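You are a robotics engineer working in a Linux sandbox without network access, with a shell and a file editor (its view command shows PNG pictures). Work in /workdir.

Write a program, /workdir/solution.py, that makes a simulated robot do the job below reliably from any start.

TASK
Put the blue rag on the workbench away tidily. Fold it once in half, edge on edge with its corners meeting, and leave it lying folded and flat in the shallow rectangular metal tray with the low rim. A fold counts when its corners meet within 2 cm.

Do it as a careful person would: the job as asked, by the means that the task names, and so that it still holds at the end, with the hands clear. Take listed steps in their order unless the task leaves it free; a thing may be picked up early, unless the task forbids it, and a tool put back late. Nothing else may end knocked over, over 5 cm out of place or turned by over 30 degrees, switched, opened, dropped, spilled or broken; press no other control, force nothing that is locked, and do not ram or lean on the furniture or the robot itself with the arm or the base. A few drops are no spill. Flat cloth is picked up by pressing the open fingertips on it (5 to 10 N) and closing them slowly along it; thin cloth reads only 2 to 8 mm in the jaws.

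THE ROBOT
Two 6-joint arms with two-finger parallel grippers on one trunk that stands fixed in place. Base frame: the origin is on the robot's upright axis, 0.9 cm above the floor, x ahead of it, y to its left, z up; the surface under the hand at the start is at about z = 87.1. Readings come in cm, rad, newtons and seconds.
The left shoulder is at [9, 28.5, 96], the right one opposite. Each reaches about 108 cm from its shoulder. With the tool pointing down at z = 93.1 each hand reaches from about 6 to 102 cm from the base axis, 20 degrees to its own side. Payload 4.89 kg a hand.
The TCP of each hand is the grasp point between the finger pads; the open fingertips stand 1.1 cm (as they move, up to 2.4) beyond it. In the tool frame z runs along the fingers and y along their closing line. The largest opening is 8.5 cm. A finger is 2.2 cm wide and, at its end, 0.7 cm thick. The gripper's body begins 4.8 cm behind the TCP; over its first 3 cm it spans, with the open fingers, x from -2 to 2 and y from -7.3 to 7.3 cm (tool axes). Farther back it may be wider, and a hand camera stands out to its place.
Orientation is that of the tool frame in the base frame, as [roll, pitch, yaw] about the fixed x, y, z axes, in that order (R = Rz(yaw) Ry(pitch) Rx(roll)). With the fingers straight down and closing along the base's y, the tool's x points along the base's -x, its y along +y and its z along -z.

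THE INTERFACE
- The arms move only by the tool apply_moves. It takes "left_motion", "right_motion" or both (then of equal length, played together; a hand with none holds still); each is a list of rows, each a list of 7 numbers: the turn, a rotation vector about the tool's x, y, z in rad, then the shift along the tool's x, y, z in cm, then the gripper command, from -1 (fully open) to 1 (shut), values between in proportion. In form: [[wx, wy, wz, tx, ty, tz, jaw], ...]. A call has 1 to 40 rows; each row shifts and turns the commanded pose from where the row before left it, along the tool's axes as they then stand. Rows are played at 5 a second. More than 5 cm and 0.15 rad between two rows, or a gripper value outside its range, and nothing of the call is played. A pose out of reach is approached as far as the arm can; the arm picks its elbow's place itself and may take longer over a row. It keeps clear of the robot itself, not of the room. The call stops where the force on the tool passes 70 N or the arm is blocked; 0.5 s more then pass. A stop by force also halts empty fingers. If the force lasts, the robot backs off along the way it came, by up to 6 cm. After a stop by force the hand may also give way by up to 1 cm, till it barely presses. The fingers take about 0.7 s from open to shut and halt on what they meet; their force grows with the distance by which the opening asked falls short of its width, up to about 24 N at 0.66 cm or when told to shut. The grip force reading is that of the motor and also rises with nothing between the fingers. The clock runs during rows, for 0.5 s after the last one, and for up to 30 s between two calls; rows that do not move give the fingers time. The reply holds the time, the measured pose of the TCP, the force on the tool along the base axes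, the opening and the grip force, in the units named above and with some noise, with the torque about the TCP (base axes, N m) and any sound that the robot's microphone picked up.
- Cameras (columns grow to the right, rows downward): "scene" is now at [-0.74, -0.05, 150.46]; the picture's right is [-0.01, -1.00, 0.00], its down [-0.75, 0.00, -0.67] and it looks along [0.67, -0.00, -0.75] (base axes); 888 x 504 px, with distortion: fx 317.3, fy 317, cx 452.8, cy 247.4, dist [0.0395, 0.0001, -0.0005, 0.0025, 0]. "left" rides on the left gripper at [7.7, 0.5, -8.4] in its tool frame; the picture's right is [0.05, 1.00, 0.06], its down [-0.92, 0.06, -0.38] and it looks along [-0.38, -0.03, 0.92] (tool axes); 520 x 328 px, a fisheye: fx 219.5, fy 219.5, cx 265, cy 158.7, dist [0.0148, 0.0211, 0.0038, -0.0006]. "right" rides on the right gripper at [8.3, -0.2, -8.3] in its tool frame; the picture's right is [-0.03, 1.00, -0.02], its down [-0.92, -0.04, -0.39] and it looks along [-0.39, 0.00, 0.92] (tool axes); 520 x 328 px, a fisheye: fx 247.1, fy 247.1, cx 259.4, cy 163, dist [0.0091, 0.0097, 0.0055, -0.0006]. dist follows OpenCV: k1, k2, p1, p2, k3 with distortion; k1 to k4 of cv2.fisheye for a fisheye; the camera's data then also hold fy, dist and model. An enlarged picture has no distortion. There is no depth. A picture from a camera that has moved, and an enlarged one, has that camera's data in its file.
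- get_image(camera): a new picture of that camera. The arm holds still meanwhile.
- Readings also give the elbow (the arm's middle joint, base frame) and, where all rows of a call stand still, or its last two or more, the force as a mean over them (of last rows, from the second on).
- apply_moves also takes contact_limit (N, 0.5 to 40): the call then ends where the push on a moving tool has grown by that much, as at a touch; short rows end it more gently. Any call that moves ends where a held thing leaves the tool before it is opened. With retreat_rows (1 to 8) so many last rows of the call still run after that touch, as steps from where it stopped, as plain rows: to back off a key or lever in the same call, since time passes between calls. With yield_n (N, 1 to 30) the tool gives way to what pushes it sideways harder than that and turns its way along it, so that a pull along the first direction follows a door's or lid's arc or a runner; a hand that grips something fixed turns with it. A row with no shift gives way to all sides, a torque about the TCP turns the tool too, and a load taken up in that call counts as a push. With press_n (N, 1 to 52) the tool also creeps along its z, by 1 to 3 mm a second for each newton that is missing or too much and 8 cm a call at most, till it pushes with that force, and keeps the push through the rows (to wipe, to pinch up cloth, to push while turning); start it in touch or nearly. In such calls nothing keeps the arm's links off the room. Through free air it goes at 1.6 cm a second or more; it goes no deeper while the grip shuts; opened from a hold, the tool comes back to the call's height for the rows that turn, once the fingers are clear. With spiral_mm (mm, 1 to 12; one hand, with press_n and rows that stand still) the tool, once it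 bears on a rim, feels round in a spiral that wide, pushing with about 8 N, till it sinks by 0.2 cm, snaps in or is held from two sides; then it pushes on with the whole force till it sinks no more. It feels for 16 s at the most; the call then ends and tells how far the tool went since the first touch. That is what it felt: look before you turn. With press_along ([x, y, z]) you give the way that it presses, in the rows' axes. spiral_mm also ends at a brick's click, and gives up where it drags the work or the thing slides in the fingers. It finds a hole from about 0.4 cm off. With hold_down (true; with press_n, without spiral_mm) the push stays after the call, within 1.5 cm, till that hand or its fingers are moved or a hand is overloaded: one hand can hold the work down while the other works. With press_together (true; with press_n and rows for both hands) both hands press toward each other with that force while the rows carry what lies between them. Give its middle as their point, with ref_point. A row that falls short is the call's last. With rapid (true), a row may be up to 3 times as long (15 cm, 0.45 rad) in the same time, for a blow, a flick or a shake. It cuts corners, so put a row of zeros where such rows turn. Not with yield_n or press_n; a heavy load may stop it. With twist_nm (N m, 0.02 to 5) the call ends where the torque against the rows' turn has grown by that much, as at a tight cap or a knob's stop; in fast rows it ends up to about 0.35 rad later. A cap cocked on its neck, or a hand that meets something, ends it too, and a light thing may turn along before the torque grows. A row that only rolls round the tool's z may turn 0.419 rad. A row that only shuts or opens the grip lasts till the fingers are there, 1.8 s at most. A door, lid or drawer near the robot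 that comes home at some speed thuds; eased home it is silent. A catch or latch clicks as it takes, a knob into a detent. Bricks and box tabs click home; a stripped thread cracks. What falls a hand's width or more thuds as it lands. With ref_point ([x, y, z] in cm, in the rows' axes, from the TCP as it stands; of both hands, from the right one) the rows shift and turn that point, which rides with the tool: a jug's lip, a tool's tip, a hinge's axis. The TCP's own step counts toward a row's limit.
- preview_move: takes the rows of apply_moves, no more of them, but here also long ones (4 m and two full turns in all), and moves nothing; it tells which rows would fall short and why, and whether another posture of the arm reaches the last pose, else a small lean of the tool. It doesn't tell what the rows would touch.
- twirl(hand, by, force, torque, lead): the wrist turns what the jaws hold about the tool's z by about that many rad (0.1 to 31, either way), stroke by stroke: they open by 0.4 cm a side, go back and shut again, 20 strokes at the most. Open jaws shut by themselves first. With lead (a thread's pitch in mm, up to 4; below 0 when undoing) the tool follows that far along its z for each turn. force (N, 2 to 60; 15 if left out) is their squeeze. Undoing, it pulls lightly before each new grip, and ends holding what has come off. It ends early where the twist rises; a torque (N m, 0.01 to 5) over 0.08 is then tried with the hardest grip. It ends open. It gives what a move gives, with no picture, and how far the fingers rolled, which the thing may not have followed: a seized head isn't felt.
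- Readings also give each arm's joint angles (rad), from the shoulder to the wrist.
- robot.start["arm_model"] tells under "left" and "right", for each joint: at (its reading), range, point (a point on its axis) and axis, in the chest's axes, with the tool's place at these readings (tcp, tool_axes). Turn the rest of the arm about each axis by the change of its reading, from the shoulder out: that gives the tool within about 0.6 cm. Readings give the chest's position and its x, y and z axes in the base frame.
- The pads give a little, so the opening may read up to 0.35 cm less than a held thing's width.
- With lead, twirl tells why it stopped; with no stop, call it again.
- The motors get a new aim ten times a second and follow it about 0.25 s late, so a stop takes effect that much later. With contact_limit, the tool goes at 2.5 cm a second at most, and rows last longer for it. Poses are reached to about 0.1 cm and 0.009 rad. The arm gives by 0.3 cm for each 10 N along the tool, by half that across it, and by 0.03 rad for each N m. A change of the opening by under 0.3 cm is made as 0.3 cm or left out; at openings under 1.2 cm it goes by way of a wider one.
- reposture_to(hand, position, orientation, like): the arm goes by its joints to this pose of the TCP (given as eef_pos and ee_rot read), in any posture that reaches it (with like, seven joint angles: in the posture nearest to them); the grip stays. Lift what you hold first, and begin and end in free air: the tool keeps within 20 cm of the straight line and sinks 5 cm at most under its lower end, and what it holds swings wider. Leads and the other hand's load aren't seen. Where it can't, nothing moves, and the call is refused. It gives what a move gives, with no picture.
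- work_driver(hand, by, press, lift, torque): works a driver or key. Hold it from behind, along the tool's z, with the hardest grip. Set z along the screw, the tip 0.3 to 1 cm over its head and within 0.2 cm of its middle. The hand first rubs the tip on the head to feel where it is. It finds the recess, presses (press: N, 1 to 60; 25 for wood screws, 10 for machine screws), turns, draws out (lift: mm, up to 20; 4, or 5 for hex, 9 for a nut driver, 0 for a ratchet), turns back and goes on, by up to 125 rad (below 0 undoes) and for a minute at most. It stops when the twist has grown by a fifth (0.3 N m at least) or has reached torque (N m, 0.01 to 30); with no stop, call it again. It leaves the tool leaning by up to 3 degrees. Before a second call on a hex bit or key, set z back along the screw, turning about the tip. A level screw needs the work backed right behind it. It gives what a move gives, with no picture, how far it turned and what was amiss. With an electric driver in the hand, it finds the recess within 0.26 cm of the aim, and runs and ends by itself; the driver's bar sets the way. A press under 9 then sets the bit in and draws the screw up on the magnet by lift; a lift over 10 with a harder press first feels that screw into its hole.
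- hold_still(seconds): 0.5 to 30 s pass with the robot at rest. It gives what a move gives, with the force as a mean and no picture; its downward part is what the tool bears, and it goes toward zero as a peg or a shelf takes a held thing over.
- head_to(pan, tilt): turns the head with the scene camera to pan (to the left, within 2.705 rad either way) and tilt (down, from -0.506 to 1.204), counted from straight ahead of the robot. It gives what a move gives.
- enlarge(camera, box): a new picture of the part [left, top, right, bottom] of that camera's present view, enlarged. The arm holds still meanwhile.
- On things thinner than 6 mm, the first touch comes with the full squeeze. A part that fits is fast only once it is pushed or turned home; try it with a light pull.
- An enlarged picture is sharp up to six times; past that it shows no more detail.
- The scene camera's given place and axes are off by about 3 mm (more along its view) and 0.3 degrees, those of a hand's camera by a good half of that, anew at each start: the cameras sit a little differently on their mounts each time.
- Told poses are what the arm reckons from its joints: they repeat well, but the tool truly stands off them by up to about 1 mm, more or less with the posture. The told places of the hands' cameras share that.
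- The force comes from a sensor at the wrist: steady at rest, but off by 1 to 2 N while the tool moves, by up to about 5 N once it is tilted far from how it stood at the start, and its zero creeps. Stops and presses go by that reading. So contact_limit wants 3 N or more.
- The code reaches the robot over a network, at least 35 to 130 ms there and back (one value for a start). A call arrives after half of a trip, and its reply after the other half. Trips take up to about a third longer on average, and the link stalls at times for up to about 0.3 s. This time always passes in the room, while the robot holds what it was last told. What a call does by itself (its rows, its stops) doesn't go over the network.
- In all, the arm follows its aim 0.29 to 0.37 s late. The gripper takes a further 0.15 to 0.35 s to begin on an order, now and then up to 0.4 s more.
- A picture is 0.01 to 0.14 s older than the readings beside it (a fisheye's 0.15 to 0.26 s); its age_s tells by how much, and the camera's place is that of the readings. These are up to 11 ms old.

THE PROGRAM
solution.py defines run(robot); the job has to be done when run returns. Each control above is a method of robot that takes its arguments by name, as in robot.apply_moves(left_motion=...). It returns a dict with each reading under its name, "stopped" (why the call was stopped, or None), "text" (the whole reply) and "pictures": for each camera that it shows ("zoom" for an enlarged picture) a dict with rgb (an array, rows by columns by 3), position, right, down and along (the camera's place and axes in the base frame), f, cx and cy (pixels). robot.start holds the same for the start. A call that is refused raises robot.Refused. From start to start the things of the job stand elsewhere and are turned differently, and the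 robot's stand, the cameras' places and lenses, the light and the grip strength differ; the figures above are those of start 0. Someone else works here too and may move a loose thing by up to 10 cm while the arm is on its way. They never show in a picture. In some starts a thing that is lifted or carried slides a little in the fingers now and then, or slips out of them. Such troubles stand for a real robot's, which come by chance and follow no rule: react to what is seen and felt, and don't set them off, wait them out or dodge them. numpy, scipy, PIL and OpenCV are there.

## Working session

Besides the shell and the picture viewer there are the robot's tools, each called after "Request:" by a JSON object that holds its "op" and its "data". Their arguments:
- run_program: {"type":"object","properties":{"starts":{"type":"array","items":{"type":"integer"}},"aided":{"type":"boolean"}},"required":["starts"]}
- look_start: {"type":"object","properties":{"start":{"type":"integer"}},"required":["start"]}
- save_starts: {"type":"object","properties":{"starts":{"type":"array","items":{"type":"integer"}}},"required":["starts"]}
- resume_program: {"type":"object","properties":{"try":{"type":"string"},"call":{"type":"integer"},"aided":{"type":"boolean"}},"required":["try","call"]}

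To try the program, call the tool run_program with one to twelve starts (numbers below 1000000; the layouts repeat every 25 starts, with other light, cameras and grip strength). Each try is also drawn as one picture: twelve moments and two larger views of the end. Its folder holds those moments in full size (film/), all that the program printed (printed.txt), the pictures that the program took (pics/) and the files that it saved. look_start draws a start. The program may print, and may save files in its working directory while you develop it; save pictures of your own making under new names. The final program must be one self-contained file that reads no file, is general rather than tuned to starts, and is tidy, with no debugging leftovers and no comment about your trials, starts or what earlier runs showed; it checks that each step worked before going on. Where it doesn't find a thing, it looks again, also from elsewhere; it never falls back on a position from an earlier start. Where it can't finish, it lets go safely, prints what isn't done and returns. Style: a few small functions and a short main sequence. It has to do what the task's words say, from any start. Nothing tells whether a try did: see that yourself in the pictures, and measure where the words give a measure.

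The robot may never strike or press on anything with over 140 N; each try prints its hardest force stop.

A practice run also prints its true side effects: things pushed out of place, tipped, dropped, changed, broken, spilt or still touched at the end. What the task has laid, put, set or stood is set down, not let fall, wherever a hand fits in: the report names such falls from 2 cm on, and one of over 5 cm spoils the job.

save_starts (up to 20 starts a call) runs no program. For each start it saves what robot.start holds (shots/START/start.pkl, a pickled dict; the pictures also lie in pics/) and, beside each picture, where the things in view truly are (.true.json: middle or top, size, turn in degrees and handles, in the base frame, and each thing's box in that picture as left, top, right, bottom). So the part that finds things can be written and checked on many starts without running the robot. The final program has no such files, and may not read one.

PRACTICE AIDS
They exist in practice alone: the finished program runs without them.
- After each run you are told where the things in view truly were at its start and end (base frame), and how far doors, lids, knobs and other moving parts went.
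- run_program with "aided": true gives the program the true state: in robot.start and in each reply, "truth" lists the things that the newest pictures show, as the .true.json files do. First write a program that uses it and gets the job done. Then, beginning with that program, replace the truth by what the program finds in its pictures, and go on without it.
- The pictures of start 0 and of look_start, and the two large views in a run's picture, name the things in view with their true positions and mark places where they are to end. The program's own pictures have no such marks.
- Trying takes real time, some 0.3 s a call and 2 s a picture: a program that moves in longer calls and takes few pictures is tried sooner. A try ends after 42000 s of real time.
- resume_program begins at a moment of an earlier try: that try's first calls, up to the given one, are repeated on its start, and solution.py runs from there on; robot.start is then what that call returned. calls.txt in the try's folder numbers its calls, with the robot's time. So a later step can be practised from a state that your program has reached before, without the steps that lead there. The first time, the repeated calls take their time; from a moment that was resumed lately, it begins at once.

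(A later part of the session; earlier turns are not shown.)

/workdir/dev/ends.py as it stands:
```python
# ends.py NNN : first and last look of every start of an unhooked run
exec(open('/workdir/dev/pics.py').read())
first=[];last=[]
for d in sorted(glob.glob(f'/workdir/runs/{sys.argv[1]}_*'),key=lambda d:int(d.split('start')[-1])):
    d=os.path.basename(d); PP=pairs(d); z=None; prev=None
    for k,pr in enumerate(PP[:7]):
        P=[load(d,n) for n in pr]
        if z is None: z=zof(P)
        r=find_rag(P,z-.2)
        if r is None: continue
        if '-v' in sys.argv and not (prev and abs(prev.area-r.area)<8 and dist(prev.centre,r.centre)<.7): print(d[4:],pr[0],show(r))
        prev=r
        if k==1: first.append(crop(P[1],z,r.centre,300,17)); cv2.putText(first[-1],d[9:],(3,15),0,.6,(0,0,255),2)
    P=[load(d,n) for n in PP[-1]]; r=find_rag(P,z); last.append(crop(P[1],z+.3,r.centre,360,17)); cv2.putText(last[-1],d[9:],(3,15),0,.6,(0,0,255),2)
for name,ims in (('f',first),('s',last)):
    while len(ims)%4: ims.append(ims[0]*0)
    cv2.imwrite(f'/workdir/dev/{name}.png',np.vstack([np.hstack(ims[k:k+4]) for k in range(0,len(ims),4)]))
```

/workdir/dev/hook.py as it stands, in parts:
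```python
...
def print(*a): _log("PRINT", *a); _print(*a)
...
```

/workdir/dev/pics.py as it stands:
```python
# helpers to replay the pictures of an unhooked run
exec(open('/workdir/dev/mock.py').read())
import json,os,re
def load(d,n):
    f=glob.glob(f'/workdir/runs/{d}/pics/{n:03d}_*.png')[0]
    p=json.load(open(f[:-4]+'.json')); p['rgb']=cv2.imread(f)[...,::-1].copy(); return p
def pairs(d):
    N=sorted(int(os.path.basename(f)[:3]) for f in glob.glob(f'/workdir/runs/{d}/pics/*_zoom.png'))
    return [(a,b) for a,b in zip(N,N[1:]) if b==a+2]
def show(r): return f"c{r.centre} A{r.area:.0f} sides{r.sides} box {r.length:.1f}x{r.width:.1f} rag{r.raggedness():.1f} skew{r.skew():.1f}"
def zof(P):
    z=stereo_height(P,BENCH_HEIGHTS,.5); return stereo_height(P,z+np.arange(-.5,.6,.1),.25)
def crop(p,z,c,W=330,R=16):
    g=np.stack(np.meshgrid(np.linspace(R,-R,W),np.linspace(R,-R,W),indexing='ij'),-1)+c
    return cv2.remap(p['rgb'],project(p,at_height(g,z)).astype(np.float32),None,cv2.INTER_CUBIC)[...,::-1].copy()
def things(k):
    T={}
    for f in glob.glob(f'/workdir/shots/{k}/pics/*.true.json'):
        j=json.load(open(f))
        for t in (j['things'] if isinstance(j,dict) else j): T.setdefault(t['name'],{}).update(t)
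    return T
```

Request:
{"op": "run_program", "data": {"starts": [924636], "aided": false}}

```text
start 924636: the program ran to its end; ended at 106 s after 70 calls; force stops 0; side effects: none; picture: runs/039_start924636/film.png
truly, at the start (base frame, cm): blue rag middle [77.1, -0.1, 88.1], its own corners [[64.6, -12.4, 88.1], [88.5, -12.8, 88.1], [89.1, 11.4, 88.1], [65.2, 11.8, 88.1]], 100% lying open; hatch lid pan top [74.4, -27.7, 88.2], turned 6.0 degrees; hatch lid pan middle [74.4, -27.7, 88.8], turned 6.0 degrees; rough welded bracket middle [71.5, 41.4, 88.6], turned -2.0 degrees; hand brush middle [101.7, -19.8, 91.9], turned 0.0 degrees
truly, at the end (base frame, cm): blue rag middle [73.5, -27.4, 88.6], its own corners [[85.9, -20.6, 88.5], [84.9, -20.6, 88.6], [61.0, -23.0, 88.5], [61.8, -22.7, 88.5]], 53% lying open; hatch lid pan top [74.4, -27.7, 88.2], turned 6.0 degrees; hatch lid pan middle [74.4, -27.7, 88.8], turned 6.0 degrees; hand brush middle [101.7, -19.8, 91.9], turned 0.0 degrees
truly, parts that move: parts scale tare button slides from 0 (shut) to 2 (open) mm: -0 at the start, -0 to -0 on the way, -0 at the end; sanding disc turns from 0 (shut) to 360 (open) degrees: 0 at the start, 0 to 0 on the way, 0 at the end; sander switch turns from 0 (shut) to 36 (open) degrees: -0 at the start, -0 to -0 on the way, -0 at the end; right workbench drawer slides from 0 (shut) to 385 (open) mm: 0 at the start, 0 to 0 on the way, 0 at the end
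The rag lies folded in the tray.
```

```bash
cd /workdir && OMP_NUM_THREADS=1 python3 dev/ends.py 038 && cp dev/s.png dev/ends038.png && OMP_NUM_THREADS=1 python3 dev/ends.py 039 && cp dev/s.png dev/ends039.png && N=7 W=205 python3 dev/seq2.py 038_start753732 038_start884785 && cp dev/s.png dev/seq_long.png; ls; wc -l solution.py
```

```text
__pycache__
data
dev
pics
runs
shots
solution.py
src
start0
986 solution.py
```

View /workdir/dev/ends038.png

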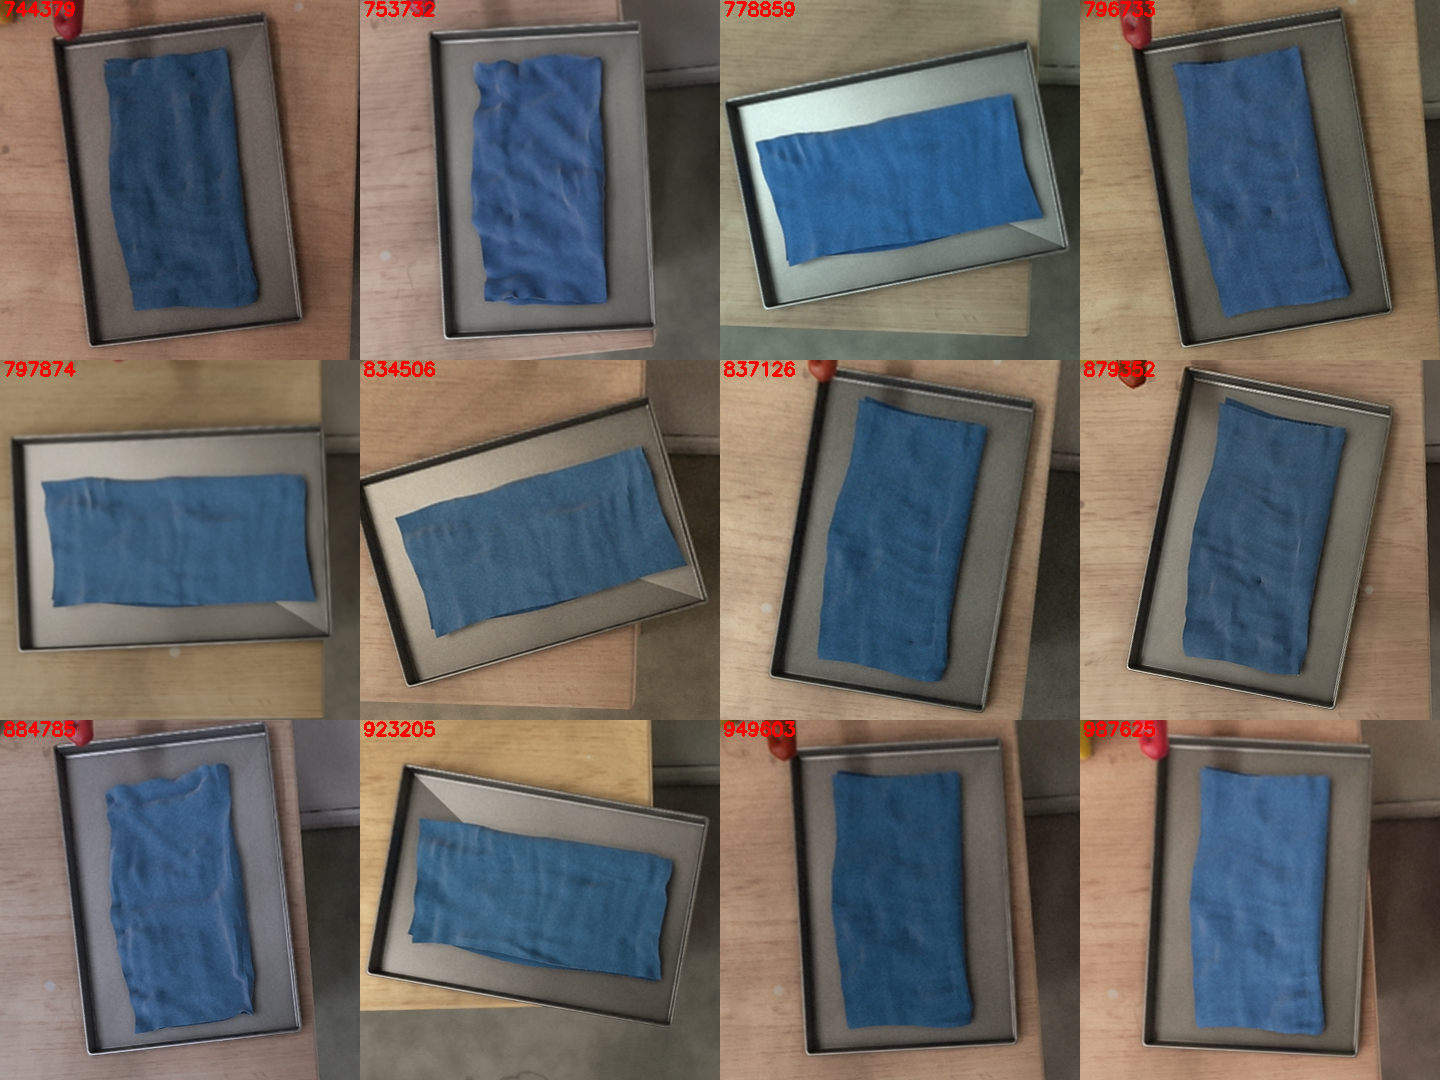

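View /workdir/dev/ends039.png

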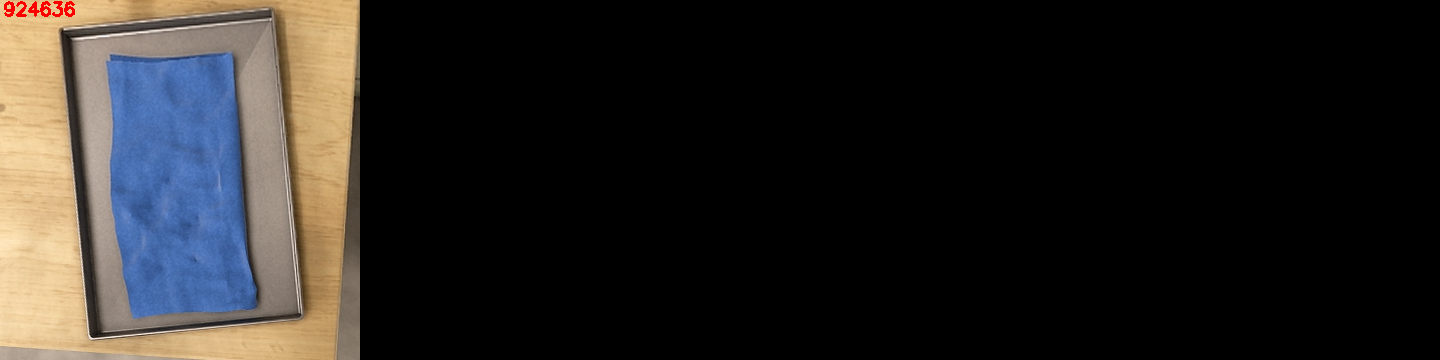

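View /workdir/dev/seq_long.png

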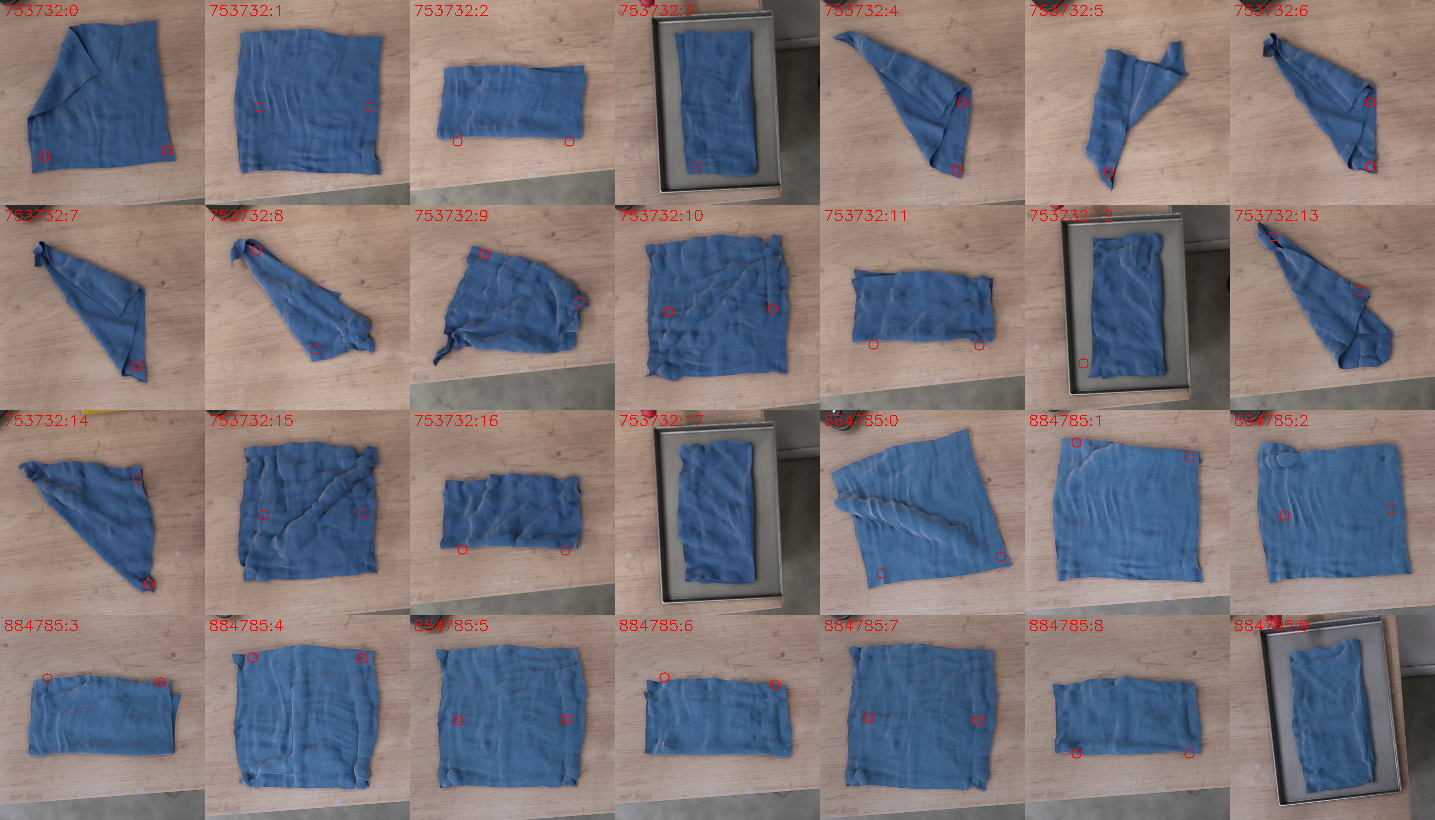

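```bash
cd /workdir && python3 -c "import ast;ast.parse(open('solution.py').read());print('ok')"; grep -nE "open\(|truth|pickle|imwrite|np\.save|np\.load|start [0-9]|trial|debug|TODO" solution.py; grep -n "^import\|^from\|print(" solution.py; ls runs | tail -30; ls runs/038_start753732; for d in runs/037_* runs/038_* runs/039_*; do echo "$d: $(cat $d/printed.txt | tr '\n' '|' | cut -c1-400)"; done
```

```text
ok
591:def is_open(bench):
979:                step = put_in_tray if is_folded(bench) else fold if is_open(bench) else spread
7:from contextlib import suppress
8:from dataclasses import dataclass, replace
9:from itertools import combinations, permutations, product, takewhile
11:import cv2
12:import numpy as np
13:from scipy import ndimage
14:from scipy.optimize import minimize
15:from scipy.spatial.distance import cdist
16:from scipy.spatial.transform import Rotation
976:                print("The rag lies folded in the tray.")
983:            print("Setback:", setback)
985:    print("Not done: the rag is", "folded but not in the tray." if is_folded(bench)
036_start688807
036_start694233
036_start701559
036_start718310
036_start726436
037_start737868
037_start774265
037_start807097
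037_start821269
037_start833487
037_start834642
037_start846996
037_start888463
037_start892023
037_start899695
037_start955214
037_start967591
038_start744379
038_start753732
038_start778859
038_start796733
038_start797874
038_start834506
038_start837126
038_start879352
038_start884785
038_start923205
038_start949603
038_start987625
039_start924636
calls.txt
film
film.png
pics
printed.txt
solution.py
runs/037_start737868: The rag lies folded in the tray.|
runs/037_start774265: The rag lies folded in the tray.|
runs/037_start807097: The rag lies folded in the tray.|
runs/037_start821269: Setback: the fingers caught too little cloth|The rag lies folded in the tray.|
runs/037_start833487: The rag lies folded in the tray.|
runs/037_start834642: Setback: the fingers caught too little cloth|The rag lies folded in the tray.|
runs/037_start846996: The rag lies folded in the tray.|
runs/037_start888463: The rag lies folded in the tray.|
runs/037_start892023: The rag lies folded in the tray.|
runs/037_start899695: The rag lies folded in the tray.|
runs/037_start955214: The rag lies folded in the tray.|
runs/037_start967591: The rag lies folded in the tray.|
runs/038_start744379: The rag lies folded in the tray.|
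runs/038_start753732: Setback: the fingers caught too little cloth|The rag lies folded in the tray.|
runs/038_start778859: The rag lies folded in the tray.|
runs/038_start796733: The rag lies folded in the tray.|
runs/038_start797874: The rag lies folded in the tray.|
runs/038_start834506: The rag lies folded in the tray.|
runs/038_start837126: The rag lies folded in the tray.|
runs/038_start879352: The rag lies folded in the tray.|
runs/038_start884785: The rag lies folded in the tray.|
runs/038_start923205: The rag lies folded in the tray.|
runs/038_start949603: The rag lies folded in the tray.|
runs/038_start987625: The rag lies folded in the tray.|
runs/039_start924636: The rag lies folded in the tray.|
```

```bash
cd /workdir && sed -n '860,986p' solution.py; ls -la --time-style=full-iso solution.py; ls -ld --time-style=full-iso runs/037_* | head -2
```

```text
        points = [(-3 - tow, hang + 4.3, 0, 1), (-2 - tow, hang + 1.8, 0.2, 1), (1.5 - tow, hang - 1.2, tilt, 1),
                  (hang - 0.5 - tow, 3.3, tilt, 1), (hang, 1.2, tilt, 0)]
        hems = self.over.advanced(-self.way * (hang / 2 + 0.7))
        return [hems.advanced(self.way * on).at(bench.z + up, -self.way * tilt, aside=part * self.aside)
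                for on, up, tilt, part in points]

    def clearance(self, poses, bench):
        """How near the grippers and the rag that trails from them are to the tall things."""
        left, right = (poses[hand].tip for hand in SIDE)
        beyond, hang = 2.5 * unit(left - right), bench.size / 2 - 1.2
        drop = min(hang, left[2] - bench.z)
        fall = at_height(self.way * direction(self.over.yaw) * (drop - hang), -drop)
        crease = np.linspace(left + beyond, right - beyond, 12)
        return clearance(bench, poses, *((top, top + fall, 0.5) for top in crease))

    def cost(self, bench):
        wanted = self.waypoints(bench)
        found = list(takewhile(bool, map(eased, wanted)))
        if len(found) < len(wanted):
            return np.inf
        leaning = max((a[hand].rotation.inv() * b[hand].rotation).magnitude()
                      for a, b in zip(wanted, found) for hand in SIDE)
        nearest = min(self.clearance(poses, bench)
                      for a, b in zip(found, found[1:]) for poses in steps_between(a, b, 1.5))
        turned_over = self.way * self.over.scoop < 0
        return leaning + 0.1 * (abs(self.over.yaw) + abs(self.aside)) + 0.5 * turned_over + max(0, 1.8 - nearest)


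def plan_landing(grip, bench):
    """The landing that keeps clear of the tall things with the least leaning and towing."""
    yaws = [heading(sign * left_of(bench.tray.axis)) for sign in (1, -1)]
    landings = [Landing(replace(grip, place=bench.tray.centre, yaw=yaw), way, aside)
                for yaw, way, aside in product(yaws, (1, -1), np.arange(-6, 7, 1.5)) if -1.2 < yaw < 2.4]
    best = min(landings, key=lambda landing: landing.cost(bench))
    if best.cost(bench) > 3.5:
        raise Setback("there is no clear way into the tray")
    return best


def bench_landing(grip, bench):
    """A landing on the rag's free spot, with the side up that will be up in the tray."""
    over = replace(grip, place=bench.spot - bench.size / 4 * AHEAD, yaw=0.0)
    way = plan_landing(grip, bench).way
    return Landing(over, way, aside=0, tow=13 if way > 0 else 7)


def line_grip(bench, lines):
    """A grip across both ends of the first of these lines that the hands can take, or None."""
    grips = (Grip.between(*ends, inset, twist=-np.pi / 2)
             for inset in (2.0, 3.5) for line in lines for ends in permutations(line))
    return next((grip for grip in grips if can_pinch(bench, grip)), None)


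def approach(arms, bench, grip, landing):
    """Brings the hanging rag to where its landing begins; returns the grip as it stands there."""
    start = np.mean([pose.tip for pose in landing.waypoints(bench)[0].values()], axis=0)
    there = replace(landing.over, place=start[:2])
    carry(arms, *grip.swing(there, start[2]), step=2)
    return there


def lay_down(arms, bench, landing, pat=False):
    """Lands the doubled rag, lets go of its crease and, if asked, pats that flat."""
    bench.rag_place, bench.doubled = landing.over.place, True
    bench.lead = landing.way * direction(landing.over.yaw)
    carry(arms, *landing.waypoints(bench))
    poses, on = arms.poses(), at_height(bench.lead, 0)
    arms.go(shifted(poses, 0.3 * on + 0.6 * UP, GAPE))
    arms.go(shifted(poses, 1.3 * on + 4 * UP, GAPE), step=1.8)
    if pat:
        arms.go(shifted(poses, 4 * UP))
        arms.move(shifted(poses, -0.8 * UP), step=0.4, contact_limit=3)
    rise(arms, bench.z)
    arms.go(replace(landing.over, place=bench.spot, yaw=0.0).at(bench.z + 25, opening=WIDEST))


def fold(arms, bench):
    """Lifts the rag by its midline, so that the halves hang together, and lays them on the bench."""
    grip = line_grip(bench, bench.rag.midlines())
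    if not grip:
        return spread(arms, bench)
    landing = bench_landing(grip, bench)
    pinch(arms, bench, grip.advanced(0.1))
    bench.size = np.mean([find_rag(bench.views, bench.z + CLOTH).sides.max() + 0.4, RAG_SIZE])
    bench.spreads = 0
    approach(arms, bench, grip, landing)
    lay_down(arms, bench, landing)


def put_in_tray(arms, bench):
    """Carries the folded rag by its crease to the tray, which it follows if that has moved."""
    quad, bite = bench.rag.quad, 1.1 + 0.15 * bench.pinches
    grip = line_grip(bench, [quad[np.argsort(quad @ bench.lead)[2:]] - bite * bench.lead])
    if not grip:
        return spread(arms, bench)
    grip.scoop = np.sign(bench.lead @ direction(grip.yaw))
    landing = plan_landing(grip, bench)
    pinch(arms, bench, grip)
    for looks_left in (2, 1, 0):
        grip = approach(arms, bench, grip, landing)
        tray = looks_left and glimpse_tray(arms, bench)
        if not tray or tray.matches(bench.tray):
            break
        bench.tray = tray
        landing = plan_landing(grip, bench)
    lay_down(arms, bench, landing, pat=True)


# ---------------------------------------------------------------- the job

def run(robot):
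    arms, bench = Arms(robot), Bench()
    for steps_left in range(MOST_STEPS, -1, -1):
        try:
            look(arms, bench)
            if is_put_away(bench):
                print("The rag lies folded in the tray.")
                return
            if steps_left:
                step = put_in_tray if is_folded(bench) else fold if is_open(bench) else spread
                step(arms, bench)
                bench.pinches = 0
        except (Setback, robot.Refused) as setback:
            print("Setback:", setback)
            let_go(arms, bench)
    print("Not done: the rag is", "folded but not in the tray." if is_folded(bench)
          else "not lying folded in the tray.")
-rw-r--r-- 1 agent agent 45123 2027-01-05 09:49:08.009427029 +0000 solution.py
drwxr-xr-x 4 agent agent 4096 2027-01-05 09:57:18.853447732 +0000 runs/037_start737868
drwxr-xr-x 4 agent agent 4096 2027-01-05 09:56:47.397446405 +0000 runs/037_start774265
```

```bash
cd /workdir && md5sum solution.py runs/037_*/solution.py runs/038_*/solution.py runs/039_*/solution.py | cut -d' ' -f1 | sort | uniq -c
```

```text
     26 cff8c8cefb255be67437aba3c6a5de74
```

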